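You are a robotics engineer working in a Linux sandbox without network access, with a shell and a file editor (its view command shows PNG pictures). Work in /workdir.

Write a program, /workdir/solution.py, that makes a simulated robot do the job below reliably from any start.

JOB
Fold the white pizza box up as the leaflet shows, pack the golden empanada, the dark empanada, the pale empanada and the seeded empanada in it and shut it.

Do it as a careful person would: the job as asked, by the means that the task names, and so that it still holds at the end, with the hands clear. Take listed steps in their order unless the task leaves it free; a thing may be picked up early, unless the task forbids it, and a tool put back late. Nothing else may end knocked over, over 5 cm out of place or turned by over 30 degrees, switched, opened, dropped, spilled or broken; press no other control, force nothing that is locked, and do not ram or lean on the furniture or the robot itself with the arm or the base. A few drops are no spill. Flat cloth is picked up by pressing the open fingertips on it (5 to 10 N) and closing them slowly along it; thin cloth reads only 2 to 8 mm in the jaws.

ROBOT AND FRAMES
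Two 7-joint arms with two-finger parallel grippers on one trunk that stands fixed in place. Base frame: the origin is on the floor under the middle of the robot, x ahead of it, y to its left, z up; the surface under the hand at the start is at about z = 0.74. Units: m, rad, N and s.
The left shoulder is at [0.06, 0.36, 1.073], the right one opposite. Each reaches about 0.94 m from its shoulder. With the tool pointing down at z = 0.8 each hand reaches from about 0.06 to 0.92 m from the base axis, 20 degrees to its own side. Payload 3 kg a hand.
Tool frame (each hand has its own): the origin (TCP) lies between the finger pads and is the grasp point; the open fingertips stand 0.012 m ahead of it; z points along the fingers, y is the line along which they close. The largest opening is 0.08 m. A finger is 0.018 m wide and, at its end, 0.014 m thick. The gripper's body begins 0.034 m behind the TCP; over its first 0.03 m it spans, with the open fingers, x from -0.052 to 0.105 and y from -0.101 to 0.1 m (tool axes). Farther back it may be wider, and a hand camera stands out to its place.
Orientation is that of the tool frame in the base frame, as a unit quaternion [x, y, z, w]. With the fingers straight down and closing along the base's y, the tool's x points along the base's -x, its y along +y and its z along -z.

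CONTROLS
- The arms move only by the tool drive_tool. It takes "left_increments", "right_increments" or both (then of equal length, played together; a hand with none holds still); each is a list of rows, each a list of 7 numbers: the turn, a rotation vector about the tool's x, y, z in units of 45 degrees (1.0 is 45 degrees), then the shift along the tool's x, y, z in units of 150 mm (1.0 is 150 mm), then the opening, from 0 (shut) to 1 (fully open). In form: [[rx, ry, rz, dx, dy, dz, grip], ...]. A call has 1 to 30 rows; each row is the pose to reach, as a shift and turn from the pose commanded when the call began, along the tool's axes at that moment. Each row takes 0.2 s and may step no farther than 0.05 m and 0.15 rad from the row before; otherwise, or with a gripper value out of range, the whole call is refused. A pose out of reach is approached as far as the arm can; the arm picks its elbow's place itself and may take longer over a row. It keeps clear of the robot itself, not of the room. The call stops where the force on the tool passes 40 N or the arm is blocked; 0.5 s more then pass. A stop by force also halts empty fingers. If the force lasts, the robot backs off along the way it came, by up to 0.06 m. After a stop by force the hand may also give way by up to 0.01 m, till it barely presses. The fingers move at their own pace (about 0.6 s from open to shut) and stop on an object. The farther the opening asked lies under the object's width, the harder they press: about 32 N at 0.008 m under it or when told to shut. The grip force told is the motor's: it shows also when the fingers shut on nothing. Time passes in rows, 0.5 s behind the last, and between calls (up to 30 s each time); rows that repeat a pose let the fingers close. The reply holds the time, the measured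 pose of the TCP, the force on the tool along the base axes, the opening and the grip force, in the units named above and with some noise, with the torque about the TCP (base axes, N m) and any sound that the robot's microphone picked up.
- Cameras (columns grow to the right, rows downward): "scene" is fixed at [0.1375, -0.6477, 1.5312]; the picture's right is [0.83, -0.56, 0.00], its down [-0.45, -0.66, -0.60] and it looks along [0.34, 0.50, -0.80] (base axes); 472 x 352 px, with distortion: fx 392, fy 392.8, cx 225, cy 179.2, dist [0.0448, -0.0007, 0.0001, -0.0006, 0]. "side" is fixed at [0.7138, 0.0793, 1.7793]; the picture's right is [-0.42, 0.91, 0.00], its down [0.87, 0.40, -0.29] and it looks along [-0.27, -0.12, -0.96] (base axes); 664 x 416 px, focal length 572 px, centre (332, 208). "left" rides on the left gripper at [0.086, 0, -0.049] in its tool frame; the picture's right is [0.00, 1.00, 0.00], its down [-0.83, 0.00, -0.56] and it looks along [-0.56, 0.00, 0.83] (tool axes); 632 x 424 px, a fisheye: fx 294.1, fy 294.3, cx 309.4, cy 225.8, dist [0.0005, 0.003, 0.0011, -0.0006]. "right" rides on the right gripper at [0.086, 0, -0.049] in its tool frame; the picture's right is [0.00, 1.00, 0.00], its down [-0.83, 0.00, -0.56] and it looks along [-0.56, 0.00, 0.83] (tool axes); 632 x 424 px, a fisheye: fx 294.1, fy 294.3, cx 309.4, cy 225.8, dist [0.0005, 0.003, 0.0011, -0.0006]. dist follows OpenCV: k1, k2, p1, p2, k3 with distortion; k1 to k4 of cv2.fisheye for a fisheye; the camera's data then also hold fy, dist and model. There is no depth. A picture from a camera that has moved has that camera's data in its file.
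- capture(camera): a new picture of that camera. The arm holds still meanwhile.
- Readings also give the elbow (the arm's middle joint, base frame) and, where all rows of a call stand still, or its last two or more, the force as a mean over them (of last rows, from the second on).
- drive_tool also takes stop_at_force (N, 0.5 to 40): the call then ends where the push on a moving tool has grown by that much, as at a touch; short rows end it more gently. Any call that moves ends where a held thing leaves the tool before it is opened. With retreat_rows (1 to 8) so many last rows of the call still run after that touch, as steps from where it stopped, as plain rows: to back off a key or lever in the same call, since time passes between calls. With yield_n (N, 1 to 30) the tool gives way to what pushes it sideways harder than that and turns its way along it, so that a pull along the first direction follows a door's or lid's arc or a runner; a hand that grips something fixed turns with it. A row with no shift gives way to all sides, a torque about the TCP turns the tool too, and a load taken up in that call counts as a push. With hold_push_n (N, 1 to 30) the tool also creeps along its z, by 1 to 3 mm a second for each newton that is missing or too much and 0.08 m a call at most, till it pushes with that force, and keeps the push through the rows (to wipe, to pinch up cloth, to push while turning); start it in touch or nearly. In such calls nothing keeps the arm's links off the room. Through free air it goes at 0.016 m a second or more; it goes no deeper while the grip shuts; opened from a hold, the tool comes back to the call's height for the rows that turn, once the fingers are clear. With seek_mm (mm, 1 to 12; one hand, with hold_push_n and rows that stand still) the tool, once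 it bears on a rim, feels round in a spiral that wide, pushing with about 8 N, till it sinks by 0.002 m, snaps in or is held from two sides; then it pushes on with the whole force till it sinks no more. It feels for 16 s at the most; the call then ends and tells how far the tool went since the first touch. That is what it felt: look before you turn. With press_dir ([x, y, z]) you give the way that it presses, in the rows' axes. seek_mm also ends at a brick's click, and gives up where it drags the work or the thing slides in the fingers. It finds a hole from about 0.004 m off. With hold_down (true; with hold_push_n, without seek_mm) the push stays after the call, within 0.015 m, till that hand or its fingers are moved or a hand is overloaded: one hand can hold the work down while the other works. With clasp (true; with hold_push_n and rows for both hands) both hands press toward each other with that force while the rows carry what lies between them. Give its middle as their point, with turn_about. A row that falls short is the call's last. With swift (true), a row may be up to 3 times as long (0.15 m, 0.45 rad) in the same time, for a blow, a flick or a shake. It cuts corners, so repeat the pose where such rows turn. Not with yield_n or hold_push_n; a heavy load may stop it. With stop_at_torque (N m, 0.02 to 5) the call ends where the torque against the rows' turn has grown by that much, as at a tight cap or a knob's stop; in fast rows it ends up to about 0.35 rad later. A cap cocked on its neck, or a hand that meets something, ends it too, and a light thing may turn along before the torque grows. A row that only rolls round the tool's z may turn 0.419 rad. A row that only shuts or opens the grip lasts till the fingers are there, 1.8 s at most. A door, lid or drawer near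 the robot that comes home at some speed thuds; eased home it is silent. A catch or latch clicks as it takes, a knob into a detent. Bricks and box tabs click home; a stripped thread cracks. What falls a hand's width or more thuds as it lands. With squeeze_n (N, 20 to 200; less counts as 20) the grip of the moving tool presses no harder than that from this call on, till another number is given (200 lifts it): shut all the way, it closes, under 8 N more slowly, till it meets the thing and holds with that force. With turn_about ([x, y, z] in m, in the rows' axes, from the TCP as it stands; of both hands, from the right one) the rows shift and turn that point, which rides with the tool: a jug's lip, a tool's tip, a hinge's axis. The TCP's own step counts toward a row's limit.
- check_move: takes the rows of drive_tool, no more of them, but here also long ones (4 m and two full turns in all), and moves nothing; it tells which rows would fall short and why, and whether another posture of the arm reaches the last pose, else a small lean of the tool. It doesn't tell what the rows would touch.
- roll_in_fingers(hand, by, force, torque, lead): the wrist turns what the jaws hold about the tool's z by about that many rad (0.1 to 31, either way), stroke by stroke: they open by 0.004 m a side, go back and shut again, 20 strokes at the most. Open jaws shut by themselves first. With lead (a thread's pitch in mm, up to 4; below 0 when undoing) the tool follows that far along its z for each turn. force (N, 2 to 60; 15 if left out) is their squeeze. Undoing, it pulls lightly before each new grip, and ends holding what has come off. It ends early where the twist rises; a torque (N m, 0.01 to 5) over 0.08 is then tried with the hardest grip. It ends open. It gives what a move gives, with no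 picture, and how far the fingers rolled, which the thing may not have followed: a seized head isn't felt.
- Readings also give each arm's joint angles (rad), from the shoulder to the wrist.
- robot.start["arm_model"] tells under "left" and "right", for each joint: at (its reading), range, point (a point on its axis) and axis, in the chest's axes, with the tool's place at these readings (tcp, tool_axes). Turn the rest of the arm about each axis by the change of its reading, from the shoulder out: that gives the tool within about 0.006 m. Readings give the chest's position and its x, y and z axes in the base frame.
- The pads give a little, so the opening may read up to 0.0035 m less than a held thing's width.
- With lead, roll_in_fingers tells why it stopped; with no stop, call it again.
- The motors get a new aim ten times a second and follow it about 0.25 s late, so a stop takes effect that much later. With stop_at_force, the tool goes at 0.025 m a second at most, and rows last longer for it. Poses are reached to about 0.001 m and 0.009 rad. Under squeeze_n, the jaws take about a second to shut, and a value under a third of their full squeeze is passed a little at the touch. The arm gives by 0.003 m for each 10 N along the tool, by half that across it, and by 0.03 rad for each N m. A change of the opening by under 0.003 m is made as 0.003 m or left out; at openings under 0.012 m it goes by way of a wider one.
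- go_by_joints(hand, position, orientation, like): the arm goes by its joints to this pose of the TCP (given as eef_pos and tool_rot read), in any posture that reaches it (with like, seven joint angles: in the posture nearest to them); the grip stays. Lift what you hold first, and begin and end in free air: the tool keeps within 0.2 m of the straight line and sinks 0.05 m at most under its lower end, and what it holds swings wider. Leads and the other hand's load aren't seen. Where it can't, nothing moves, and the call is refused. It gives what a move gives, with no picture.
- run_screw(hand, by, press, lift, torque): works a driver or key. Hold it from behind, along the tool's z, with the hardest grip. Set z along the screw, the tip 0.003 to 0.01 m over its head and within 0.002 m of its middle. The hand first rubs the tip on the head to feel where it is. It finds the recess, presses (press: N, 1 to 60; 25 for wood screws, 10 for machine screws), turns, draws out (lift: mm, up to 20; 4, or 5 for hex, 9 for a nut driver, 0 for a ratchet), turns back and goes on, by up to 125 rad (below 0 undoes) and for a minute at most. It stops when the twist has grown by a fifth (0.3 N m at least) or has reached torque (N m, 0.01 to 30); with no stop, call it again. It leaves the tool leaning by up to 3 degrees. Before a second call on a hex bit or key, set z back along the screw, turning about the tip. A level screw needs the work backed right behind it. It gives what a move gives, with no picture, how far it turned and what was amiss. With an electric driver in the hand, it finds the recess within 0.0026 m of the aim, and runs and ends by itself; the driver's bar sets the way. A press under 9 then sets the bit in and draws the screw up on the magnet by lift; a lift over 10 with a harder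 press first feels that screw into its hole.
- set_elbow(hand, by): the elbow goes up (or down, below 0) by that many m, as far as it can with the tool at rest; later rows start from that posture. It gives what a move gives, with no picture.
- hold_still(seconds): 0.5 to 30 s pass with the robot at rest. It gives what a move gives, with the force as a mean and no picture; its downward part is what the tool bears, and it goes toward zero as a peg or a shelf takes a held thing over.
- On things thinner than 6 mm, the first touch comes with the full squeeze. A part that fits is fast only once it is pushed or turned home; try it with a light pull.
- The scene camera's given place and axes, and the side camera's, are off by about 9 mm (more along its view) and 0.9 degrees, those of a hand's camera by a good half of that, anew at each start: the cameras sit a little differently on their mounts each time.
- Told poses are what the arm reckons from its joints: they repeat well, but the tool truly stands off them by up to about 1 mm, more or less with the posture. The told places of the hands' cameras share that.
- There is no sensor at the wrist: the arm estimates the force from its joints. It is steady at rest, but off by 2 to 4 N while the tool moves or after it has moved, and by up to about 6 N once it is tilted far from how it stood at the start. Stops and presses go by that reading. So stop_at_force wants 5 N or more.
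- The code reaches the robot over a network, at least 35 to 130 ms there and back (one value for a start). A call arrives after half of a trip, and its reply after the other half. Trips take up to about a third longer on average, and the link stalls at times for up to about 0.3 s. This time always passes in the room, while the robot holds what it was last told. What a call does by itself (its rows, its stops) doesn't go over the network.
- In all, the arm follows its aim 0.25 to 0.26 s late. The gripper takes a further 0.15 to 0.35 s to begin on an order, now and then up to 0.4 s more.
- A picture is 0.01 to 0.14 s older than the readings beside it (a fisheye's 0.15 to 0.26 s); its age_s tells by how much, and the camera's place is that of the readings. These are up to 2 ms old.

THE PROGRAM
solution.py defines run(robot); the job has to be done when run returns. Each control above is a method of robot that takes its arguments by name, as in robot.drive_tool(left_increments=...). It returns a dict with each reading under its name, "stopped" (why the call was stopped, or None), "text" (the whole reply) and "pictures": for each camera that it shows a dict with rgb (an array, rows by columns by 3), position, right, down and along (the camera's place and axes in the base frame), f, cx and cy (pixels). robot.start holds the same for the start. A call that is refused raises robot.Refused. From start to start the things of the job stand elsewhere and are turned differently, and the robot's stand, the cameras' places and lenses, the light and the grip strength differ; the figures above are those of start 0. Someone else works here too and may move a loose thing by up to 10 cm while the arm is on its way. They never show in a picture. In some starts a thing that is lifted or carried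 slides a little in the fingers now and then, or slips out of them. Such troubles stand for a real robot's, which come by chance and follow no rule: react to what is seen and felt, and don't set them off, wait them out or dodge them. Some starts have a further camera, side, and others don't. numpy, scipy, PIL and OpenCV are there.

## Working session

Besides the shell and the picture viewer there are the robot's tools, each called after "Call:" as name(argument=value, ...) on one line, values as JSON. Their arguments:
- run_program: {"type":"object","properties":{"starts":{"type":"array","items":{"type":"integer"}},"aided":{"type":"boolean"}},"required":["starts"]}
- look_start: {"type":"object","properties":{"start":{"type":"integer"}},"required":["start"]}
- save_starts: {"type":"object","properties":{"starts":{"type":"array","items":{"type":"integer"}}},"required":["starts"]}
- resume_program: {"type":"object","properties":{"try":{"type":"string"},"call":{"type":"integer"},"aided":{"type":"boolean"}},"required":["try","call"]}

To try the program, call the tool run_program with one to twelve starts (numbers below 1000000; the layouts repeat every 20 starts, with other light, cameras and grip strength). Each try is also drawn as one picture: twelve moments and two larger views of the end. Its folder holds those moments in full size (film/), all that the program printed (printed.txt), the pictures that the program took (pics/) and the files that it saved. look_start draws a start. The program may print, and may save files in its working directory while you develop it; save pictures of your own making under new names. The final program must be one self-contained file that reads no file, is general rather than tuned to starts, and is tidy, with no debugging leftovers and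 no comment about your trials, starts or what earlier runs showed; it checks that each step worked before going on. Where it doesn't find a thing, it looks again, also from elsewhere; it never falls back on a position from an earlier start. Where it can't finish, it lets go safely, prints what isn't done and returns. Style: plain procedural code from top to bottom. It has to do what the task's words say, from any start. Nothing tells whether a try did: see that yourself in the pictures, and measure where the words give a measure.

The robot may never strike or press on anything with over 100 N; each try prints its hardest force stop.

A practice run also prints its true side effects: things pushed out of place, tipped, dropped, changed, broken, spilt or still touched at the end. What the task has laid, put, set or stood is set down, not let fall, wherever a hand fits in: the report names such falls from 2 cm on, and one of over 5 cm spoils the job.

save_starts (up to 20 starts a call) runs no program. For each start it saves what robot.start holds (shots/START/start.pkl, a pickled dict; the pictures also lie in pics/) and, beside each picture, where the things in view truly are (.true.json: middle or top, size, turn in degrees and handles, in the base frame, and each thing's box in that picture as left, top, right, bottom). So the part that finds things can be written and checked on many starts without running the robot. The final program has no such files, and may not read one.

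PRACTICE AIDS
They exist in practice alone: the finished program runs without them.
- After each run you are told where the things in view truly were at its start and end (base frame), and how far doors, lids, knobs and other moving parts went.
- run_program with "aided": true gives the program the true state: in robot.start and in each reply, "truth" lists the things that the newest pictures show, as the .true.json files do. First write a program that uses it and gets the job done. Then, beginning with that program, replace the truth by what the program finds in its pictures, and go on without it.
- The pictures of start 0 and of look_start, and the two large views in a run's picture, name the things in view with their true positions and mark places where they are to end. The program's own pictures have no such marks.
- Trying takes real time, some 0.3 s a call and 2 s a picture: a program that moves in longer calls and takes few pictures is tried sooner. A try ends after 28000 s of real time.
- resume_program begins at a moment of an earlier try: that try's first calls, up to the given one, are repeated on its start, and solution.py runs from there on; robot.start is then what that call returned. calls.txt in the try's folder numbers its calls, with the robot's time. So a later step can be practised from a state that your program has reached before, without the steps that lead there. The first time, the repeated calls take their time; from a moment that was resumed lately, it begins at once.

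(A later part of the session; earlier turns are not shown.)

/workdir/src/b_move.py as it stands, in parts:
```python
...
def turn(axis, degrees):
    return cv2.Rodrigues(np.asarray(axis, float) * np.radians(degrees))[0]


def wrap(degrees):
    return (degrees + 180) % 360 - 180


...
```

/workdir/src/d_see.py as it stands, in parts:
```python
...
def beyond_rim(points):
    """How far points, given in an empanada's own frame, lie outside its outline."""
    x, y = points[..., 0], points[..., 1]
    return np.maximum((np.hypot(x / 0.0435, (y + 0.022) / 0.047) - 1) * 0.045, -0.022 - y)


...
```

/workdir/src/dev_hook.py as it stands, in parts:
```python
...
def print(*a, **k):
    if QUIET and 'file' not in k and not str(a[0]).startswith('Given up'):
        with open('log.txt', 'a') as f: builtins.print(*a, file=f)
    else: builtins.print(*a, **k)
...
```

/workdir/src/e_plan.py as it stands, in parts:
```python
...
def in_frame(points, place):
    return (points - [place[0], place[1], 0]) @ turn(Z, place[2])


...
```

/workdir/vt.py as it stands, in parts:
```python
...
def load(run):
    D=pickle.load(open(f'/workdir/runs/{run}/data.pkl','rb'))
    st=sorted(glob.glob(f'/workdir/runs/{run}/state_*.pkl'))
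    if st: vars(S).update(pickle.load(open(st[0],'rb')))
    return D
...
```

```bash
cd /workdir; cat runs/071_start32/log.txt | cut -c1-220 | head -90
```

```text
survey [  0.386  -0.202 183.124] leaflet [  0.664  -0.29  -12.   ] board [ 0.482  0.112 48.   ] edge 0.222
   true [  0.387  -0.203 183.144]
  41 look [  0.386  -0.202 183.134] exp -0 0 -0 sh1.00  err -1.3 1.1 -0.0 
[41] slide [  0.41  -0.23 158.  ]
  60 look [  0.405  -0.23  164.886] exp -4 -1 -7 sh0.98  err -1.9 0.7 -0.0 
[60] slide [  0.41  -0.23 158.  ]
   !72 left hand OOR: row 2 (row 2: the arm would meet the other arm; short by 0.018 m and 0.0 rad) ['bring_to', 'attempt', 'let_go', 'rise']
  79 look [  0.409  -0.231 159.55 ] exp -0 -1 -2 sh0.94  err -1.8 0.3 -0.0 
[79] fold_up near wall 155.752
  111 look [  0.41   -0.232 159.936] exp 1 -0 -0 sh0.92 nW88 nF-13 nB-13 err -1.4 -0.1 -0.1 
[111] fold_up far wall 155.752
  140 look [  0.411  -0.233 160.081] exp 1 -1 -0 sh0.93 nW88 fW86 nF-13 fF-12 nB-14 fB-13 err -1.2 -0.3 0.1 
[140] slide [  0.49  -0.25 176.  ]
  154 look [  0.49   -0.249 176.126] exp -0 1 -0 sh0.95 nW87 fW86 nF-12 fF-12 nB-13 fB-13 err -1.4 1.3 -0.0 
[154] fold_ear near front ear 146.903
  177 look [  0.49   -0.249 176.104] exp -0 -1 0 sh0.94 nW87 fW86 nF83 fF-13 nB-13 fB-13 err -1.5 0.7 0.0 
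[177] fold_ear near back ear 150.442
  201 look [  0.49   -0.248 176.066] exp 1 1 0 sh0.94 nW87 fW86 nF84 fF-13 nB86 fB-12 err -1.4 2.2 -0.1 
[201] slide [  0.445  -0.26  178.   ]
  215 look [  0.444  -0.261 178.1  ] exp -1 -1 -0 sh0.96 nW88 fW86 nF83 fF-12 nB88 fB-13 err -1.5 0.3 -0.0 
[215] fold_ear far front ear 146.903
   !227 stopped in row 4 (left hand): the held thing left the tool ['action', 'g', 'fold_ear', 'follow']
  241 look [  0.443  -0.261 178.745] exp -1 0 -1 sh0.93 nW88 fW84 nF83 fF87 nB87 fB-13 err -0.9 0.3 0.1 
[241] fold_ear far back ear 150.442
  266 look [  0.442  -0.261 178.242] exp -1 -0 1 sh0.92 nW88 fW86 nF84 fF87 nB86 fB87 err -1.4 1.2 0.1 
[266] slide [  0.46  -0.35 184.  ]
   !270 right hand OOR: row 1 (row 1: joint 4 at its end (1 is at the shoulder); short by 0.008 m and 0.0 rad) ['g', 'slide', 'come_down']
  282 look [  0.443  -0.261 178.234] exp -20 88 6 sh0.94 nW87 fW85 nF84 fF87 nB86 fB87 err -0.7 0.8 0.1  PICS 2
[282] slide [  0.46  -0.35 184.  ]
   !286 right hand OOR: row 1 (row 1: joint 4 at its end (1 is at the shoulder); short by 0.008 m and 0.0 rad) ['g', 'slide', 'come_down']
  298 look [  0.442  -0.261 178.242] exp -20 88 6 sh0.95 nW87 fW85 nF84 fF87 nB88 fB88 err -0.9 0.6 0.1  PICS 2
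[298] slide [  0.46  -0.35 184.  ]
   !302 right hand OOR: row 1 (row 1: joint 4 at its end (1 is at the shoulder); short by 0.007 m and 0.0 rad) ['g', 'slide', 'come_down']
   !305 right hand OOR: row 5 (row 5: the arm would meet the robot's body; short by 0.007 m and 0.0 rad) ['attempt', '<lambda>', 'g', 'slide']
   !306 right hand OOR: row 1 (row 1: the arm would meet the robot's body; short by 0.033 m and 0.0 rad) ['bring_to', 'attempt', 'let_go', 'rise']
   !309 right hand OOR: row 1 (row 1: the arm would meet the robot's body; short by 0.033 m and 0.0 rad) ['attempt', 'let_go', 'park', 'rise']
   !310 right hand OOR: row 1 (row 1: the arm would meet the robot's body; short by 0.033 m and 0.0 rad) ['let_go', 'park', 'fly', 'rise']
   !311 right hand OOR: row 1 (row 1: the arm would meet the robot's body; short by 0.03 m and 0.122 rad) ['park', 'fly', 'reach']
   !313 right hand OOR: row 1 (row 1: the arm would meet the robot's body; short by 0.03 m and 0.14 rad) ['park', 'fly', 'reach']
   !315 right hand OOR: row 1 (row 1: the arm would meet the robot's body; short by 0.03 m and 0.14 rad) ['park', 'fly', 'reach']
  323 look [  0.442  -0.26  178.256] exp -21 89 6 sh0.93 nW87 fW86 nF84 fF87 nB88 fB88 err -1.2 1.4 0.1  PICS 2
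[323] slide [  0.46  -0.35 184.  ]
   !327 right hand OOR: row 1 (row 1: joint 4 at its end (1 is at the shoulder); short by 0.008 m and 0.0 rad) ['g', 'slide', 'come_down']
   !330 right hand OOR: row 4 (row 4: the arm would meet the robot's body; short by 0.008 m and 0.0 rad) ['attempt', '<lambda>', 'g', 'slide']
   !331 right hand OOR: row 1 (row 1: the arm would meet the robot's body; short by 0.032 m and 0.0 rad) ['bring_to', 'attempt', 'let_go', 'rise']
   !334 right hand OOR: row 1 (row 1: the arm would meet the robot's body; short by 0.032 m and 0.0 rad) ['attempt', 'let_go', 'park', 'rise']
   !335 right hand OOR: row 1 (row 1: the arm would meet the robot's body; short by 0.032 m and 0.0 rad) ['let_go', 'park', 'fly', 'rise']
  343 look [  0.442  -0.26  178.225] exp -21 89 6 sh0.91 nW87 fW86 nF85 fF87 nB87 fB88 err -1.5 1.4 0.1 nF=82 PICS 2
[343] slide [  0.46  -0.35 184.  ]
   !347 right hand OOR: row 1 (row 1: joint 4 at its end (1 is at the shoulder); short by 0.008 m and 0.0 rad) ['g', 'slide', 'come_down']
   !350 right hand OOR: row 5 (row 5: the arm would meet the robot's body; short by 0.003 m and 0.0 rad) ['attempt', '<lambda>', 'g', 'slide']
   !351 right hand OOR: row 1 (row 1: the arm would meet the robot's body; short by 0.032 m and 0.0 rad) ['bring_to', 'attempt', 'let_go', 'rise']
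   !354 right hand OOR: row 1 (row 1: the arm would meet the robot's body; short by 0.032 m and 0.0 rad) ['attempt', 'let_go', 'park', 'rise']
   !355 right hand OOR: row 1 (row 1: the arm would meet the robot's body; short by 0.032 m and 0.0 rad) ['let_go', 'park', 'fly', 'rise']
  363 look [  0.442  -0.26  178.222] exp -21 89 6 sh0.92 nW88 fW86 nF84 fF87 nB87 fB87 err -1.5 1.7 0.1  PICS 2
[363] slide [  0.46  -0.35 184.  ]
   !367 right hand OOR: row 1 (row 1: joint 4 at its end (1 is at the shoulder); short by 0.008 m and 0.0 rad) ['g', 'slide', 'come_down']
  379 look [  0.442  -0.261 178.244] exp -20 88 6 sh0.95 nW87 fW86 nF84 fF87 nB88 fB87 err -1.0 0.7 0.1  PICS 2
[379] slide [  0.46  -0.35 184.  ]
   !383 right hand OOR: row 1 (row 1: joint 4 at its end (1 is at the shoulder); short by 0.008 m and 0.0 rad) ['g', 'slide', 'come_down']
   !386 right hand OOR: row 5 (row 5: the arm would meet the robot's body; short by 0.009 m and 0.017 rad) ['attempt', '<lambda>', 'g', 'slide']
   !387 right hand OOR: row 1 (row 1: the arm would meet the robot's body; short by 0.032 m and 0.0 rad) ['bring_to', 'attempt', 'let_go', 'rise']
   !390 right hand OOR: row 1 (row 1: the arm would meet the robot's body; short by 0.032 m and 0.0 rad) ['attempt', 'let_go', 'park', 'rise']
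   !391 right hand OOR: row 1 (row 1: the arm would meet the robot's body; short by 0.032 m and 0.0 rad) ['let_go', 'park', 'fly', 'rise']
   !392 right hand OOR: row 1 (row 1: the arm would meet the robot's body; short by 0.03 m and 0.14 rad) ['park', 'fly', 'reach']
   !394 right hand OOR: row 1 (row 1: the arm would meet the robot's body; short by 0.03 m and 0.14 rad) ['park', 'fly', 'reach']
   !396 right hand OOR: row 1 (row 1: the arm would meet the robot's body; short by 0.03 m and 0.14 rad) ['park', 'fly', 'reach']
  404 look [  0.442  -0.26  178.255] exp -21 89 6 sh0.93 nW87 fW86 nF84 fF87 nB87 fB87 err -1.3 1.4 0.1 fF=85 PICS 2
[404] slide [  0.46  -0.35 184.  ]
   !408 right hand OOR: row 1 (row 1: joint 4 at its end (1 is at the shoulder); short by 0.008 m and 0.0 rad) ['g', 'slide', 'come_down']
   !411 right hand OOR: row 2 (row 2: the arm would meet the robot's body; short by 0.004 m and 0.0 rad) ['attempt', '<lambda>', 'g', 'slide']
   !412 right hand OOR: row 1 (row 1: the arm would meet the robot's body; short by 0.033 m and 0.0 rad) ['bring_to', 'attempt', 'let_go', 'rise']
   !415 right hand OOR: row 1 (row 1: the arm would meet the robot's body; short by 0.033 m and 0.0 rad) ['attempt', 'let_go', 'park', 'rise']
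   !416 right hand OOR: row 1 (row 1: the arm would meet the robot's body; short by 0.033 m and 0.0 rad) ['let_go', 'park', 'fly', 'rise']
   !417 right hand OOR: row 1 (row 1: the arm would meet the robot's body; short by 0.031 m and 0.122 rad) ['park', 'fly', 'reach']
   !419 right hand OOR: row 1 (row 1: the arm would meet the robot's body; short by 0.031 m and 0.122 rad) ['park', 'fly', 'reach']
   !421 right hand OOR: row 1 (row 1: the arm would meet the robot's body; short by 0.031 m and 0.122 rad) ['park', 'fly', 'reach']
  429 look [  0.442  -0.261 178.213] exp -21 89 6 sh0.92 nW87 fW86 nF84 fF87 nB87 fB88 err -1.6 1.3 0.1 fF=85 PICS 2
[429] slide [  0.46  -0.35 184.  ]
   !433 right hand OOR: row 1 (row 1: joint 4 at its end (1 is at the shoulder); short by 0.008 m and 0.0 rad) ['g', 'slide', 'come_down']
   !436 right hand OOR: row 5 (row 5: the arm would meet the robot's body; short by 0.008 m and 0.017 rad) ['attempt', '<lambda>', 'g', 'slide']
   !437 right hand OOR: row 1 (row 1: the arm would meet the robot's body; short by 0.032 m and 0.0 rad) ['bring_to', 'attempt', 'let_go', 'rise']
   !440 right hand OOR: row 1 (row 1: the arm would meet the robot's body; short by 0.032 m and 0.0 rad) ['attempt', 'let_go', 'park', 'rise']
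   !441 right hand OOR: row 1 (row 1: the arm would meet the robot's body; short by 0.032 m and 0.0 rad) ['let_go', 'park', 'fly', 'rise']
  449 look [  0.442  -0.26  178.228] exp -21 89 6 sh0.92 nW87 fW86 nF84 fF87 nB88 fB87 err -1.2 1.6 0.1  PICS 2
```

```bash
cd /workdir; grep -h "slide" runs/071_*/log.txt | wc -l; for s in 31 33 26 29 34 35 36 37 38 20; do echo == $s; grep -B1 -A1 "\] slide" runs/071_start$s/log.txt | grep -v "^--" | cut -c1-70; done | head -150; python3 -c "
import pickle,numpy as np
np.set_printoptions(precision=3,suppress=True)
L=pickle.load(open('lay.pkl','rb'))
for k in sorted(L): print(k,L[k])
"; cat kin.py
```

```text
78
== 31
  41 look [  0.494  -0.207 148.165] exp -0 -0 0 sh1.00  err 0.1 1.3 0.
[41] slide [  0.485  -0.21  152.   ]
  59 look [  0.488  -0.21  151.058] exp 2 2 1 sh0.98  err 0.3 1.6 -0.1
  115 look [  0.491  -0.212 151.396] exp 2 -1 -0 sh0.94 nW88 fW87 nF-1
[115] slide [  0.52  -0.24 182.  ]
  129 look [  0.521  -0.241 181.973] exp 1 -1 0 sh0.98 nW87 fW88 nF-13
  227 look [  0.522  -0.24  181.846] exp -0 0 0 sh0.90 nW86 fW87 nF86 
[227] slide [  0.48  -0.3  182.  ]
  241 look [  0.48   -0.3   182.009] exp -0 0 -0 sh0.88 nW86 fW87 nF86
  307 look [  0.48   -0.298 182.105] exp -0 2 -0 sh0.86 nW90 fW89 F92 
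[307] slide [  0.55  -0.13 156.  ]
  323 look [  0.55   -0.131 155.729] exp 1 -1 0 sh0.94 nW90 fW89 F90 T
  383 look [  0.553  -0.134 155.832] exp 3 -1 0 sh0.87 nW91 fW89 F90 T
[383] slide [  0.495  -0.13  182.   ]
  397 look [  0.496  -0.131 182.032] exp 0 -1 -0 sh0.89 nW91 fW89 F90 
== 33
  41 look [  0.434  -0.143 166.691] exp -0 -0 -0 sh0.98  err -1.1 -0.8
[41] slide [  0.465  -0.2   152.   ]
  58 look [  0.461  -0.197 154.821] exp -4 1 -3 sh0.98  err -0.4 -0.7 
  125 look [  0.468  -0.2   155.041] exp 3 0 -0 sh0.94 nW86 nF-11 nB-1
[125] slide [  0.465  -0.2   152.   ]
  139 look [  0.465  -0.2   151.88 ] exp 0 0 0 sh0.96 nW86 nF-10 nB-10
  170 look [  0.466  -0.202 151.974] exp 2 -2 -0 sh0.97 nW86 fW87 nF-1
[170] slide [  0.49  -0.25 184.  ]
  184 look [  0.49   -0.251 184.017] exp -0 -1 -0 sh0.97 nW86 fW87 nF-
  349 look [  0.491  -0.251 184.374] exp 1 -0 0 sh0.88 nW90 fW89 F91 T
[349] slide [  0.54  -0.07 154.  ]
  365 look [  0.539  -0.071 153.622] exp -0 -1 0 sh0.93 nW90 fW89 F90 
  424 look [  0.541  -0.073 153.756] exp 2 -1 0 sh0.88 nW90 fW88 F90 T
[424] slide [  0.5   -0.08 184.  ]
  438 look [  0.5    -0.081 183.754] exp -1 -1 0 sh0.90 nW91 fW89 F90 
== 26
  41 look [  0.43   -0.176 169.456] exp -0 -0 0 sh0.98  err 1.0 1.2 0.
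[41] slide [  0.44  -0.18 152.  ]
  58 look [  0.441  -0.181 155.094] exp 1 -0 -3 sh0.94  err 1.0 1.3 0.
  113 look [  0.444  -0.183 155.452] exp 2 -1 -0 sh0.95 nW88 fW88 nF-1
[113] slide [  0.51  -0.3  182.  ]
  127 look [  0.51   -0.3   181.981] exp 0 -0 0 sh0.96 nW87 fW88 nF-14
  179 look [  0.512  -0.301 182.096] exp 1 -0 -0 sh0.93 nW86 fW88 nF86
[179] slide [  0.485  -0.25  180.   ]
  193 look [  0.486  -0.25  180.055] exp 1 -0 -0 sh0.93 nW85 fW88 nF86
  312 look [  0.486  -0.25  179.96 ] exp 0 1 0 sh0.83 nW89 fW90 F92 T1
[312] slide [  0.535  -0.07  152.   ]
  326 look [  0.535  -0.071 151.945] exp 0 -1 0 sh0.94 nW90 fW89 F90 T
  382 look [  0.536  -0.073 152.166] exp 2 -2 0 sh0.91 nW90 fW89 F90 T
[382] slide [  0.49  -0.07 184.  ]
  396 look [  0.491  -0.071 183.979] exp 1 -1 0 sh0.91 nW90 fW90 F90 T
== 29
  41 look [  0.634  -0.238 162.352] exp 0 -0 -0 sh0.98  err -0.2 0.4 -
[41] slide [  0.49  -0.2  152.  ]
  60 look [  0.503  -0.204 154.837] exp 13 1 -3 sh0.96  err 0.3 0.8 0.
  118 look [  0.506  -0.207 155.085] exp 2 -1 -0 sh0.95 nW88 fW86 nF-1
[118] slide [  0.52  -0.23 182.  ]
  132 look [  0.52   -0.23  182.026] exp -0 0 -0 sh0.97 nW87 fW87 nF-1
  227 look [  0.52   -0.231 181.858] exp -1 -1 1 sh0.91 nW87 fW85 nF86
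[227] slide [  0.48  -0.27 182.  ]
  241 look [  0.479  -0.27  181.999] exp -1 0 0 sh0.86 nW87 fW84 nF86 
  312 look [  0.479  -0.27  181.884] exp -0 -0 0 sh0.84 nW90 fW89 F91 
[312] slide [  0.545  -0.1   158.   ]
  326 look [  0.545  -0.1   158.196] exp -0 0 -0 sh0.93 nW90 fW88 F90 
  383 look [  0.546  -0.102 158.473] exp 1 -2 0 sh0.86 nW90 fW88 F90 T
[383] slide [  0.5   -0.08 184.  ]
  397 look [  0.5    -0.08  183.903] exp -0 -0 0 sh0.88 nW90 fW89 F90 
== 34
  41 look [  0.554  -0.167 161.531] exp 0 0 -0 sh0.98  err -0.3 1.1 -0
[41] slide [  0.49  -0.21 152.  ]
  59 look [  0.5    -0.208 153.612] exp 8 6 -2 sh1.00  err -0.7 0.8 0.
  117 look [  0.503  -0.209 154.033] exp 2 -1 -0 sh0.96 nW90 fW87 nF-2
[117] slide [  0.52  -0.23 182.  ]
  131 look [  0.52   -0.23  181.951] exp 0 -0 0 sh0.97 nW89 fW87 nF-21
  226 look [  0.52   -0.231 181.872] exp -1 -1 0 sh0.94 nW88 fW85 nF83
[226] slide [  0.495  -0.32  178.   ]
  240 look [  0.495  -0.32  178.383] exp 0 0 -0 sh0.96 nW88 fW85 nF83 
  284 look [  0.498  -0.298 178.144] exp 2 22 0 sh0.90 nW90 fW88 F53 T
[284] slide [  0.495  -0.32  178.   ]
  298 look [  0.495  -0.32  178.034] exp -0 0 -0 sh0.98 nW90 fW88 F55 
  346 look [  0.496  -0.319 177.864] exp 1 0 0 sh0.89 nW91 fW89 F90 T6
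[346] slide [  0.54  -0.11 154.  ]
  360 look [  0.54   -0.11  154.119] exp 0 -0 -0 sh0.99 nW91 fW89 F90 
  418 look [  0.541  -0.112 154.5  ] exp 2 -1 0 sh0.89 nW91 fW89 F90 T
[418] slide [  0.49  -0.09 184.  ]
  432 look [  0.491  -0.09  184.036] exp 1 0 -0 sh0.92 nW91 fW89 F90 T
== 35
  42 look [  0.496  -0.256 166.228] exp 0 -0 0 sh0.98  err 0.8 0.5 0.1
[42] slide [  0.475  -0.21  152.   ]
  60 look [  0.478  -0.214 154.374] exp 5 -3 -2 sh0.98  err 1.1 0.9 0.
  121 look [  0.481  -0.217 154.888] exp 2 -1 -0 sh0.93 nW88 fW86 nF-1
[121] slide [  0.5  -0.2 186. ]
  135 look [  0.501  -0.201 186.025] exp 1 -1 -0 sh0.95 nW87 fW86 nF-1
  239 look [  0.502  -0.202 186.504] exp 0 -1 0 sh0.89 nW87 fW86 nF86 
[239] slide [  0.49  -0.32 180.  ]
  253 look [  0.492  -0.319 180.025] exp 2 1 -0 sh0.86 nW87 fW86 nF86 
  326 look [  0.491  -0.32  180.083] exp -1 -1 -0 sh0.88 nW90 fW89 F91
[326] slide [  0.535  -0.1   156.   ]
  340 look [  0.536  -0.101 155.671] exp 2 -0 0 sh0.91 nW90 fW88 F90 T
  399 look [  0.539  -0.104 155.735] exp 2 -2 0 sh0.86 nW90 fW88 F90 T
[399] slide [  0.5   -0.08 184.  ]
  413 look [  0.501  -0.08  183.843] exp 1 -0 0 sh0.85 nW90 fW89 F90 T
== 36
  100 look [  0.479  -0.251 154.256] exp 2 -1 -0 sh0.95 nW88 fW88 nF-1
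[100] slide [  0.52  -0.23 182.  ]
  114 look [  0.52   -0.23  182.109] exp 0 0 -0 sh0.97 nW87 fW88 nF-13
  209 look [  0.519  -0.229 182.934] exp 0 -1 0 sh0.92 nW87 fW86 nF84 
[209] slide [  0.49  -0.27 180.  ]
  223 look [  0.489  -0.269 180.398] exp -1 1 -0 sh0.89 nW87 fW85 nF84
  287 look [  0.489  -0.267 180.452] exp 0 1 -0 sh0.89 nW90 fW89 F91 T
[287] slide [  0.55  -0.07 156.  ]
  301 look [  0.548  -0.07  156.264] exp -2 -1 -0 sh0.95 nW91 fW89 F90
  362 look [  0.55   -0.072 156.275] exp 2 -2 0 sh0.88 nW91 fW89 F90 T
[362] slide [  0.5   -0.08 184.  ]
  376 look [  0.5    -0.08  184.067] exp -0 -0 -0 sh0.91 nW92 fW90 F90
== 37
  41 look [  0.524  -0.197 196.138] exp 0 1 -0 sh1.00  err -0.3 1.3 0.
[41] slide [  0.49  -0.2  152.  ]
  59 look [  0.497  -0.203 158.86 ] exp 7 -0 -7 sh1.00  err -0.5 0.4 0
  120 look [  0.5    -0.206 159.421] exp 2 -2 -0 sh0.97 nW88 fW87 nF-1
[120] slide [  0.52  -0.23 182.  ]
  134 look [  0.521  -0.231 181.74 ] exp 1 -1 0 sh0.99 nW88 fW87 nF-15
  302 look [  0.522  -0.231 181.505] exp -0 2 0 sh0.82 nW90 fW90 F91 T
[302] slide [  0.54  -0.07 154.  ]
  316 look [  0.539  -0.071 154.041] exp -1 -1 -0 sh0.94 nW91 fW89 F90
  372 look [  0.541  -0.073 154.031] exp 2 -1 0 sh0.92 nW91 fW89 F90 T
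[372] slide [  0.5   -0.08 184.  ]
  386 look [  0.499  -0.08  184.037] exp -1 -0 -0 sh0.92 nW91 fW89 F90
== 38
  41 look [  0.542  -0.082 177.199] exp 0 1 -0 sh1.00  err -0.8 0.5 -0
[41] slide [  0.52  -0.2  152.  ]
  58 look [  0.527  -0.193 154.806] exp 3 9 -3 sh0.98  err -0.3 -0.4 -
  114 look [  0.529  -0.195 154.674] exp 2 -1 0 sh0.93 nW88 fW86 nF-13
[114] slide [  0.52  -0.23 182.  ]
  128 look [  0.52   -0.229 182.208] exp -0 1 -0 sh0.99 nW87 fW87 nF-1
  282 look [  0.518  -0.231 182.249] exp 1 -1 0 sh0.87 nW89 fW89 F90 T
[282] slide [  0.595  -0.07  158.   ]
  296 look [  0.594  -0.071 158.238] exp -1 -1 -0 sh0.97 nW90 fW88 F90
  355 look [  0.596  -0.074 158.347] exp 2 -2 0 sh0.90 nW90 fW89 F90 T
[355] slide [  0.5   -0.08 184.  ]
  369 look [  0.5    -0.08  184.172] exp -0 0 -0 sh0.94 nW91 fW89 F90 
== 20
  70 look [  0.489  -0.125 156.059] exp 2 0 -0 sh0.96 nW88 nF-18 nB-17
[70] slide [  0.45  -0.2  150.  ]
  84 look [  0.45   -0.2   150.215] exp 0 0 -0 sh0.95 nW88 nF-18 nB-17
  115 look [  0.451  -0.202 150.312] exp 1 -1 -0 sh0.96 nW88 fW87 nF-1
[115] slide [  0.495  -0.25  182.   ]
  129 look [  0.496  -0.25  181.944] exp 1 -0 0 sh0.97 nW88 fW88 nF-17
  286 look [  0.496  -0.249 181.685] exp -0 1 0 sh0.85 nW90 fW90 F91 T
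[286] slide [  0.54  -0.07 154.  ]
  300 look [  0.542  -0.071 153.684] exp 2 0 0 sh0.94 nW90 fW89 F90 T8
  362 look [  0.542  -0.072 153.903] exp 1 -1 0 sh0.92 nW91 fW89 F90 T
[362] slide [  0.5   -0.08 184.  ]
0 {'box': array([  0.485,  -0.126, 156.   ]), 'leaflet': array([ 0.724, -0.138, -2.   ]), 'board': array([   0.51 ,    0.269, -154.   ]), 'edge': 0.235}
1 {'box': array([  0.455,  -0.273, 171.   ]), 'leaflet': array([ 0.695, -0.176, -2.   ]), 'board': array([ 0.438,  0.192, 31.   ]), 'edge': 0.235}
2 {'box': array([  0.474,  -0.227, 153.   ]), 'leaflet': array([ 0.73 , -0.152, -2.   ]), 'board': array([ 0.499,  0.252, 23.   ]), 'edge': 0.27}
3 {'box': array([  0.532,  -0.13 , 156.   ]), 'leaflet': array([ 0.75 , -0.233,  1.   ]), 'board': array([   0.718,    0.297, -127.   ]), 'edge': 0.31}
4 {'box': array([  0.442,   0.016, 193.   ]), 'leaflet': array([ 0.724, -0.122,  0.   ]), 'board': array([  0.445,   0.411, -17.   ]), 'edge': 0.21}
5 {'box': array([ 0.459, -0.329, 15.   ]), 'leaflet': array([ 0.742, -0.198,  1.   ]), 'board': array([  0.604,   0.247, -37.   ]), 'edge': 0.274}
6 {'box': array([  0.429,  -0.177, 170.   ]), 'leaflet': array([  0.718,  -0.139, -14.   ]), 'board': array([   0.461,    0.234, -111.   ]), 'edge': 0.272}
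7 {'box': array([  0.409,  -0.141, 188.   ]), 'leaflet': array([ 0.7  , -0.022,  8.   ]), 'board': array([   0.431,    0.252, -111.   ]), 'edge': 0.25}
8 {'box': array([  0.622,   0.034, 173.   ]), 'leaflet': array([ 0.86 , -0.106,  8.   ]), 'board': array([   0.594,    0.403, -178.   ]), 'edge': 0.38}
9 {'box': array([  0.634,  -0.238, 162.   ]), 'leaflet': array([ 0.816, -0.162,  4.   ]), 'board': array([ 0.648,  0.12 , 93.   ]), 'edge': 0.32}
10 {'box': array([  0.563,  -0.308, 153.   ]), 'leaflet': array([  0.761,  -0.229, -12.   ]), 'board': array([  0.628,   0.142, -74.   ]), 'edge': 0.33}
11 {'box': array([  0.493,  -0.208, 148.   ]), 'leaflet': array([ 0.775, -0.163, -5.   ]), 'board': array([ 0.55 ,  0.135, 42.   ]), 'edge': 0.3}
12 {'box': array([  0.387,  -0.203, 183.   ]), 'leaflet': array([  0.665,  -0.289, -12.   ]), 'board': array([   0.481,    0.112, -130.   ]), 'edge': 0.224}
13 {'box': array([  0.435,  -0.142, 167.   ]), 'leaflet': array([ 0.736, -0.274,  8.   ]), 'board': array([0.47, 0.24, 2.  ]), 'edge': 0.26}
14 {'box': array([  0.554,  -0.168, 161.   ]), 'leaflet': array([ 0.74 , -0.266, -8.   ]), 'board': array([  0.475,   0.178, -16.   ]), 'edge': 0.28}
15 {'box': array([  0.495,  -0.256, 166.   ]), 'leaflet': array([ 0.728, -0.27 , 16.   ]), 'board': array([ 0.481,  0.179, 13.   ]), 'edge': 0.28}
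16 {'box': array([  0.476,  -0.249, 154.   ]), 'leaflet': array([ 0.78 , -0.318, 12.   ]), 'board': array([  0.656,   0.187, 143.   ]), 'edge': 0.29}
17 {'box': array([  0.524,  -0.198, 196.   ]), 'leaflet': array([ 0.748, -0.146,  4.   ]), 'board': array([   0.503,    0.238, -109.   ]), 'edge': 0.28}
18 {'box': array([  0.542,  -0.082, 177.   ]), 'leaflet': array([ 0.872, -0.046, -2.   ]), 'board': array([  0.661,   0.375, 105.   ]), 'edge': 0.37}
19 {'box': array([  0.445,  -0.238, 179.   ]), 'leaflet': array([ 0.682, -0.345, -9.   ]), 'board': array([  0.527,   0.096, -83.   ]), 'edge': 0.274}
import numpy as np, pickle
from scipy.spatial.transform import Rotation as Rot
np.set_printoptions(precision=3,suppress=True,linewidth=200)
ST=pickle.load(open('/workdir/shots/0/start.pkl','rb'))
CH=np.array([0,0,1.073])
def rv(v):
    t=np.linalg.norm(v)
    if t<1e-12: return np.eye(3)
    k=v/t; K=np.array([[0,-k[2],k[1]],[k[2],0,-k[0]],[-k[1],k[0],0]])
    return np.eye(3)+np.sin(t)*K+(1-np.cos(t))*K@K
def logR(R):
    c=np.clip((np.trace(R)-1)/2,-1,1); t=np.arccos(c); v=np.array([R[2,1]-R[1,2],R[0,2]-R[2,0],R[1,0]-R[0,1]])
    if t>3.1: return Rot.from_matrix(R).as_rotvec()
    return v*(0.5 if t<1e-8 else t/(2*np.sin(t)))
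M={h:{k:np.array(v,float) for k,v in ST['arm_model'][h].items()} for h in ('left','right')}
def fk(h,q):
    m=M[h]; R=np.eye(3); t=CH.copy(); pts=[]; ax=[]
    for i in range(7):
        a=m['axis'][i]/np.linalg.norm(m['axis'][i]); p=m['point'][i]
        pts.append(R@p+t); ax.append(R@a)
        Ri=rv(a*(q[i]-m['at'][i])); t=t+R@(p-Ri@p); R=R@Ri
    return R@m['tcp']+t, R@m['tool_axes'].T, np.array(pts), np.array(ax)
def ik(h,p,R,q=None,it=60):
    m=M[h]; lo,hi=m['range'].T; q=(m['at'] if q is None else q).copy()
    for k in range(it):
        p0,R0,pts,ax=fk(h,q); e=np.r_[p-p0,0.3*logR(R@R0.T)]
        J=np.r_[np.cross(ax,p0-pts).T,0.3*ax.T]
        Ji=J.T@np.linalg.inv(J@J.T+1e-4*np.eye(6))
        n=np.linalg.norm(e)
        g=0.004*(1/(q-lo+0.05)**2-1/(hi-q+0.05)**2); g[2]-=0.1*q[2]; g=np.clip(g,-.1,.1)
        dq=Ji@(e*min(1,0.08/(n+1e-9)))+((np.eye(7)-Ji@J)@g if k<it-6 else 0)
        q=np.clip(q+dq*min(1,0.3/(abs(dq).max()+1e-9)),lo,hi)
    p0,R0,_,_=fk(h,q); e=np.linalg.norm(np.r_[p-p0,0.3*logR(R@R0.T)])
    return q,e,np.minimum(q-lo,hi-q)
def spheres(h,q,w=0.0):
    p,R,pts,ax=fk(h,q); out=[]
    def cap(a,b,r,n):
        for s in np.linspace(0,1,n): out.append(np.r_[a+(b-a)*s,r])
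    cap(pts[0]-[0,0,.3],pts[0],.075,5); cap(pts[0],pts[2],.065,5); cap(pts[3]-.06*ax[3],pts[3]+.06*ax[3],.06,3)
    cap(pts[4]+.36*ax[4],pts[4]+.2*ax[4],.06,4); cap(pts[4]+.2*ax[4],pts[4],.055,5)
    cap(pts[5]-.06*ax[5],pts[5]+.06*ax[5],.05,4)
    cap(p-.10*R[:,2],p-.25*R[:,2],.048,6)
    T=lambda *v:p+R@np.array(v)
    cap(T(0,-.075,-.065),T(0,.075,-.065),.033,7); cap(T(-.035,0,-.065),T(-.035,0,-.09),.022,2); cap(T(.05,0,-.085),T(.09,0,-.07),.027,3)
    for s in (-1,1): cap(T(0,s*(w/2+.007),.004),T(0,s*(w/2+.013),-.025),.012,3)
    return np.array(out)
def gap(a,b):
    d=np.linalg.norm(a[:,None,:3]-b[None,:,:3],axis=2)-a[:,None,3]-b[None,:,3]
    i=np.unravel_index(d.argmin(),d.shape); return d.min(),i
def rz(d): return rv(np.array([0,0,np.radians(d)]))
def rx(d): return rv(np.array([np.radians(d),0,0]))
def ry(d): return rv(np.array([0,np.radians(d),0]))
def Ob(yaw=0,pitch=0,roll=0): return rz(yaw)@np.diag([1.,-1,-1])@ry(-pitch)@rx(roll)
def solve(h,box,p,Rb,off,q=None):
    B=rz(box[2]); R=B@Rb; P=np.array([box[0],box[1],.74])+B@np.array(p,float)-R@np.array(off,float)
    if q is None:
        q,_,_=ik(h,P+[0,0,.1],B@Ob(0 if abs(box[2]-180)<90 else 180),None,25)
        p0,R0,_,_=fk(h,q); v=logR(R@R0.T)
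        q,_,_=ik(h,P+[0,0,.05],rv(v/2)@R0,q,12)
    return ik(h,P,R,q,35)
def check(box,A,Bs):
    """A=(hand,p,R,off,w); Bs list of the same for the other hand. returns min gap, max err, min margin"""
    qa,ea,ma=solve(A[0],box,*A[1:4]); sa=spheres(A[0],qa,A[4]); g=1; e=ea; m=ma.min(); q=None; w=(A[0],ma.argmin()+1)
    for b in Bs:
        q,eb,mb=solve(b[0],box,*b[1:4],q); g=min(g,gap(sa,spheres(b[0],q,b[4]))[0]); e=max(e,eb)
        if mb.min()<m: m=mb.min(); w=(b[0],mb.argmin()+1)
    return f"{g*1000:4.0f}{'!' if e>.001 else ' '}{m:4.2f}{w[0][0]}{w[1]}"
def handboxes(w):
    b=[(-.021,.021,-.102,.102,-.05,-.035),(-.031,.031,-.102,.102,-.1,-.05),(-.052,-.029,-.018,.018,-.1,-.046),(.073,.108,-.021,.021,-.09,-.05),(.03,.09,-.02,.02,-.11,-.08)]
    for s in (-1,1):
        for t,z0,z1 in ((.014,-.006,.012),(.02,-.015,-.006),(.026,-.035,-.015)):
            b.append((-.009,.009,*sorted((s*w/2,s*(w/2+t))),z0,z1))
    return np.array(b).reshape(-1,3,2)
_C={}
def cloud(w):
    if w not in _C:
        o=[]
        for b in handboxes(w):
            g=np.stack(np.meshgrid(*[np.linspace(l,h,max(2,int((h-l)/.012)+1)) for l,h in b],indexing='ij'),-1).reshape(-1,3)
            o.append(g[(np.isclose(g,b[:,0])|np.isclose(g,b[:,1])).sum(1)>=2])
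        _C[w]=(np.concatenate(o),np.concatenate(o[:5]))
    return _C[w]
def sdf(P,bx):
    d=np.abs(P[:,None]-bx.mean(2))-(bx[:,:,1]-bx[:,:,0])/2
    return (np.linalg.norm(np.maximum(d,0),axis=2)+np.minimum(d.max(2),0)).min(1)
def armsph(h,q): return spheres(h,q)[:32]
def clear(ha,qa,wa,hb,qb,wb):
    pa,Ra,_,_=fk(ha,qa); pb,Rb,_,_=fk(hb,qb); sa=armsph(ha,qa); sb=armsph(hb,qb)
    d1=min(sdf((cloud(wa)[0]@Ra.T+pa-pb)@Rb,handboxes(wb)).min(),sdf((cloud(wb)[0]@Rb.T+pb-pa)@Ra,handboxes(wa)).min())
    d2=min((sdf((sa[:,:3]-pb)@Rb,handboxes(wb))-sa[:,3]).min(),(sdf((sb[:,:3]-pa)@Ra,handboxes(wa))-sb[:,3]).min())
    own=(sdf((sa[:5,:3]-pa)@Ra,handboxes(wa))-sa[:5,3]).min(),(sdf((sb[:5,:3]-pb)@Rb,handboxes(wb))-sb[:5,3]).min()
    return d1,min(d2,gap(sa,sb)[0],*own)
def check(box,A,Bs,raw=False):
    qa,ea,ma=solve(A[0],box,*A[1:4]); g=np.ones(2); e=ea; m=ma.min(); q=None; w=(A[0],ma.argmin()+1)
    for b in Bs:
        q,eb,mb=solve(b[0],box,*b[1:4],q); g=np.minimum(g,clear(A[0],qa,A[4],b[0],q,b[4])); e=max(e,eb)
        if mb.min()<m: m=mb.min(); w=(b[0],mb.argmin()+1)
    if raw: return g,e,m
    return f"{g[0]*1000:3.0f}{g[1]*1000:4.0f}{'!' if e>.001 else ' '}{m:4.2f}{w[0][0]}{w[1]}"
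def sym(h): return h+[(-x,y) for x,y in h[::-1]]
PAN={'B':(None,None,None,sym([(.1015,-.0916),(.1015,.0916)])),
 'F':('B',(0,-.0916),(0,-1),sym([(.1015,-.1426),(.1015,-.0916)])),'T':('F',(0,-.1426),(0,-1),sym([(.1,-.1494),(.1,-.1426)])),'I':('T',(0,-.1494),(0,-1),sym([(.096,-.199),(.099,-.1494)])),
 'Bk':('B',(0,.0916),(0,1),sym([(.1015,.0916),(.1015,.1425)])),'Lid':('Bk',(0,.1425),(0,1),sym([(.097,.1425),(.097,.3155)])),'Fl':('Lid',(0,.3155),(0,1),sym([(.092,.3155),(.08,.359)]))}
for n,s in (('R',1),('L',-1)):
    PAN[n+'S']=('B',(s*.1015,0),(s,0),[(s*x,y) for x,y in ((.1015,-.088),(.1525,-.088),(.1525,.088),(.1015,.088))])
    for m,t in (('F',-1),('B',1)): PAN[n+m]=(n+'S',(0,t*.088),(0,t),[(s*x,t*y) for x,y in ((.1037,.088),(.151,.088),(.15,.128),(.14,.147),(.1037,.147))])
    PAN[n+'W']=('Lid',(s*.097,0),(s,0),[(s*x,y) for x,y in ((.097,.149),(.114,.156),(.125,.169),(.14,.196),(.14,.29),(.097,.309))])
def place(name,ang):
    par,p,d,_=PAN[name]
    if par is None: return np.eye(3),np.zeros(3)
    R,t=place(par,ang); Ri=rv(np.radians(ang.get(name,0))*np.cross([*d,0],[0,0,1.])); p=np.r_[p,.0015]
    return R@Ri,t+R@(p-Ri@p)
_P={}
def pcloud(name):
    if name not in _P:
        import cv2
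        poly=np.array(PAN[name][3],np.float32); lo,hi=poly.min(0),poly.max(0)
        g=np.stack(np.meshgrid(*[np.linspace(l,h,int((h-l)/.006)+2) for l,h in zip(lo,hi)]),-1).reshape(-1,2)
        g=np.array([p for p in g if cv2.pointPolygonTest(poly*1000,(float(p[0]*1000),float(p[1]*1000)),True)>-.01]); _P[name]=np.c_[g,np.full(len(g),.0015)]
    return _P[name]
def panelgap(pose,ang,skip=()):
    """gap of hand body (no fingers) to all panels, and of the fingers to those not in skip"""
    _,p,R,off,w=pose; t0=np.array(p)-R@np.array(off); bx=handboxes(w); best=(99,'')
    for n in PAN:
        Rn,t=place(n,ang); Q=(pcloud(n)@Rn.T+t-t0)@R
        best=min(best,(round((sdf(Q,bx[:5] if n in skip else bx).min()-.0015)*1000),n))
    return min(best,(round((cloud(w)[1]@R.T+t0)[:,2].min()*1000),'table'))
BOXES=[(.50,-.12,180),(.46,-.12,180),(.50,-.28,180),(.46,-.28,180)]
def report(name,A,W,boxes=None): print(f'{name:26}',' | '.join(check(b,A,W) for b in boxes or BOXES),end=' ')
```

```bash
cd /workdir; cat > /tmp/e.py <<'E'
exec(open('/workdir/vt.py').read())
import os
OUT=np.array([(0.0435*np.cos(a),0.047*np.sin(a)-0.022,0) for a in np.linspace(0,np.pi,30)]+[(x,-0.022,0) for x in np.linspace(-.04,.04,20)])
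for f in sorted(glob.glob('runs/0[67]*/calls.pkl')):
    C=pickle.load(open(f,'rb')); first={}; moved=None; last={}
    for c in C:
        E={k:v for k,v in c['T'].items() if 'empanada' in k}
        for k,v in E.items():
            p=np.array([*v['centre'][:2],v['yaw']]); 
            if k in last and np.linalg.norm(p[:2]-last[k][:2])>0.012 and 'put' not in c['stack'] and 'carry' not in c['stack'] and c['r']['left_grasp_force']<.5 and v['centre'][2]<.78 and v['centre'][2]>.76:
                gaps={o[:4]:round(1000*beyond_rim(in_frame(OUT@turn(Z,p[2]).T+[*p[:2],0],q)).min()) for o,q in last.items() if o!=k}
                print(f[5:-10],c['n'],k[:6],np.round((p-last[k])*[1000,1000,1]),gaps,c['stack'][-4:-2], {o[:4]:np.round([*(in_frame(np.array([*q[:2],0]),p)[:2]*1000),wrap(q[2]-p[2])]) for o,q in last.items() if o!=k and np.linalg.norm((q-p)[:2])<.09})
            last[k]=p
            first.setdefault(k,p)
    if len(first)==4:
        print('   ',f[5:-10],'min gap at first',min(round(1000*beyond_rim(in_frame(OUT@turn(Z,p[2]).T+[*p[:2],0],q)).min()) for k,p in first.items() for o,q in first.items() if o!=k))
print(v)
E
python3 /tmp/e.py; grep -n "pick" -A3 runs/071_start37/log.txt | head -40 | cut -c1-200
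```

```text
    067_start11 min gap at first 30
    067_start13 min gap at first 30
    067_start14 min gap at first 30
    067_start15 min gap at first 31
    067_start5 min gap at first 31
    067_start7 min gap at first 30
    068_start13 min gap at first 30
    068_start14 min gap at first 30
    068_start15 min gap at first 31
    068_start5 min gap at first 31
    069_start13 min gap at first 30
    069_start14 min gap at first 30
    069_start15 min gap at first 31
    069_start5 min gap at first 31
    071_start20 min gap at first 31
    071_start21 min gap at first 30
    071_start26 min gap at first 31
    071_start29 min gap at first 30
071_start31 514 dark e [-37. -19.   1.] {'gold': 211, 'pale': 29, 'seed': 32} ['fly', 'reach'] {}
    071_start31 min gap at first 30
    071_start32 min gap at first 31
    071_start33 min gap at first 30
    071_start34 min gap at first 30
    071_start35 min gap at first 31
071_start36 582 seeded [84. 30.  0.] {'gold': 253, 'dark': 309, 'pale': 182} ['fly', 'reach'] {}
    071_start36 min gap at first 31
071_start37 479 golden [ 15. -27.  -1.] {'dark': 13, 'pale': 18, 'seed': 34} ['fly', 'reach'] {'dark': array([-16., -61.,   8.])}
    071_start37 min gap at first 30
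    071_start38 min gap at first 30
{'name': 'seeded empanada', 'centre': [0.456, -0.057, 0.756], 'size': [0.088, 0.05, 0.026], 'yaw': 2.0, 'tilt': 0, 'foot_top_z': [0.743, 0.769]}
43:[475] pick [  0.459   0.3   344.   ]
44-the empanada has moved
45-  487 look [  0.502  -0.084 183.848] exp -0 -0 0 sh0.87 nW90 fW89 F90 T81 I98 Bk35 Lid-2 Fl75 nG91 fG91 nF90 fF90 nB87 fB86 err 0.4 -0.8 0.2 
46-      emp 
--
48:[490] pick [  0.473   0.274 348.   ]
49:   !498 stopped in row 1 (left hand): the force on the tool changed by as much as was asked; the commanded pose now lies on the row's line, as far along as th ['pack', 'g', 'pick']
50-the left hand was stopped: stopped in row 1 (left hand): the force on the tool changed by as much as was asked; the commanded pose now lies on the row's line, as far along as the tool got
51-  506 look [  0.502  -0.084 183.863] exp 0 0 -0 sh0.87 nW90 fW90 F90 T81 I98 Bk34 Fl75 nG91 fG91 nF90 fF90 nB87 fB86 err 0.5 -0.6 0.2 
52-      emp 
--
54:[509] pick [  0.474   0.273 344.   ]
55:   !517 stopped in row 1 (left hand): the force on the tool passed its limit at 40 N (the readings are from after the stop) ['pack', 'g', 'pick']
56-the left hand was stopped: stopped in row 1 (left hand): the force on the tool passed its limit at 40 N (the readings are from after the stop); the commanded pose is now the measured one
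57-  523 look [  0.502  -0.084 183.83 ] exp 0 -0 0 sh0.89 nW91 fW89 F90 T81 I98 Bk35 Lid-1 Fl75 nG91 fG90 nF90 fF90 nB87 fB86 err 0.6 -0.7 0.3 
58-      emp 
--
60:[526] pick [  0.474   0.273 344.   ]
61:   !534 stopped in row 1 (left hand): the force on the tool passed its limit at 40 N (the readings are from after the stop) ['pack', 'g', 'pick']
62-the left hand was stopped: stopped in row 1 (left hand): the force on the tool passed its limit at 40 N (the readings are from after the stop); the commanded pose is now the measured one
63-  540 look [  0.502  -0.084 183.902] exp -0 0 -0 sh0.90 nW91 fW89 F90 T81 I98 Bk34 Fl74 nG90 fG90 nF90 fF90 nB87 fB86 err 0.2 -0.4 0.2 
64-      emp 
--
66:[543] pick [  0.473   0.274 348.   ]
67:   !551 stopped in row 1 (left hand): the force on the tool changed by as much as was asked; the commanded pose now lies on the row's line, as far along as th ['pack', 'g', 'pick']
68-the left hand was stopped: stopped in row 1 (left hand): the force on the tool changed by as much as was asked; the commanded pose now lies on the row's line, as far along as the tool got
69-  557 look [  0.502  -0.085 183.843] exp 0 -1 0 sh0.89 nW90 fW89 F90 T81 I98 Bk35 Lid-1 Fl74 nG91 fG91 nF90 fF90 nB87 fB85 err 0.5 -1.3 0.2 
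70-      emp 
--
72:[560] pick [  0.474   0.273 344.   ]
73:   !568 stopped in row 1 (left hand): the force on the tool passed its limit at 40 N (the readings are from after the stop) ['pack', 'g', 'pick']
74-the left hand was stopped: stopped in row 1 (left hand): the force on the tool passed its limit at 40 N (the readings are from after the stop); the commanded pose is now the measured one
75-  574 look [  0.502  -0.084 183.806] exp 0 0 0 sh0.88 nW90 fW89 F90 T81 I98 Bk35 Lid-1 Fl74 nG91 fG91 nF90 fF90 nB87 fB86 err 0.6 -1.1 0.3 
76-      emp 
--
78:[577] pick [  0.474   0.273 344.   ]
79:   !585 stopped in row 1 (left hand): the force on the tool passed its limit at 40 N (the readings are from after the stop) ['pack', 'g', 'pick']
80-the left hand was stopped: stopped in row 1 (left hand): the force on the tool passed its limit at 40 N (the readings are from after the stop); the commanded pose is now the measured one
81-  591 look [  0.502  -0.084 183.794] exp -0 0 0 sh0.89 nW90 fW89 F90 T81 I98 Bk35 Lid-1 Fl74 nG91 fG91 nF90 fF90 nB87 fB86 err 0.6 -1.1 0.3 
82-      emp 
```

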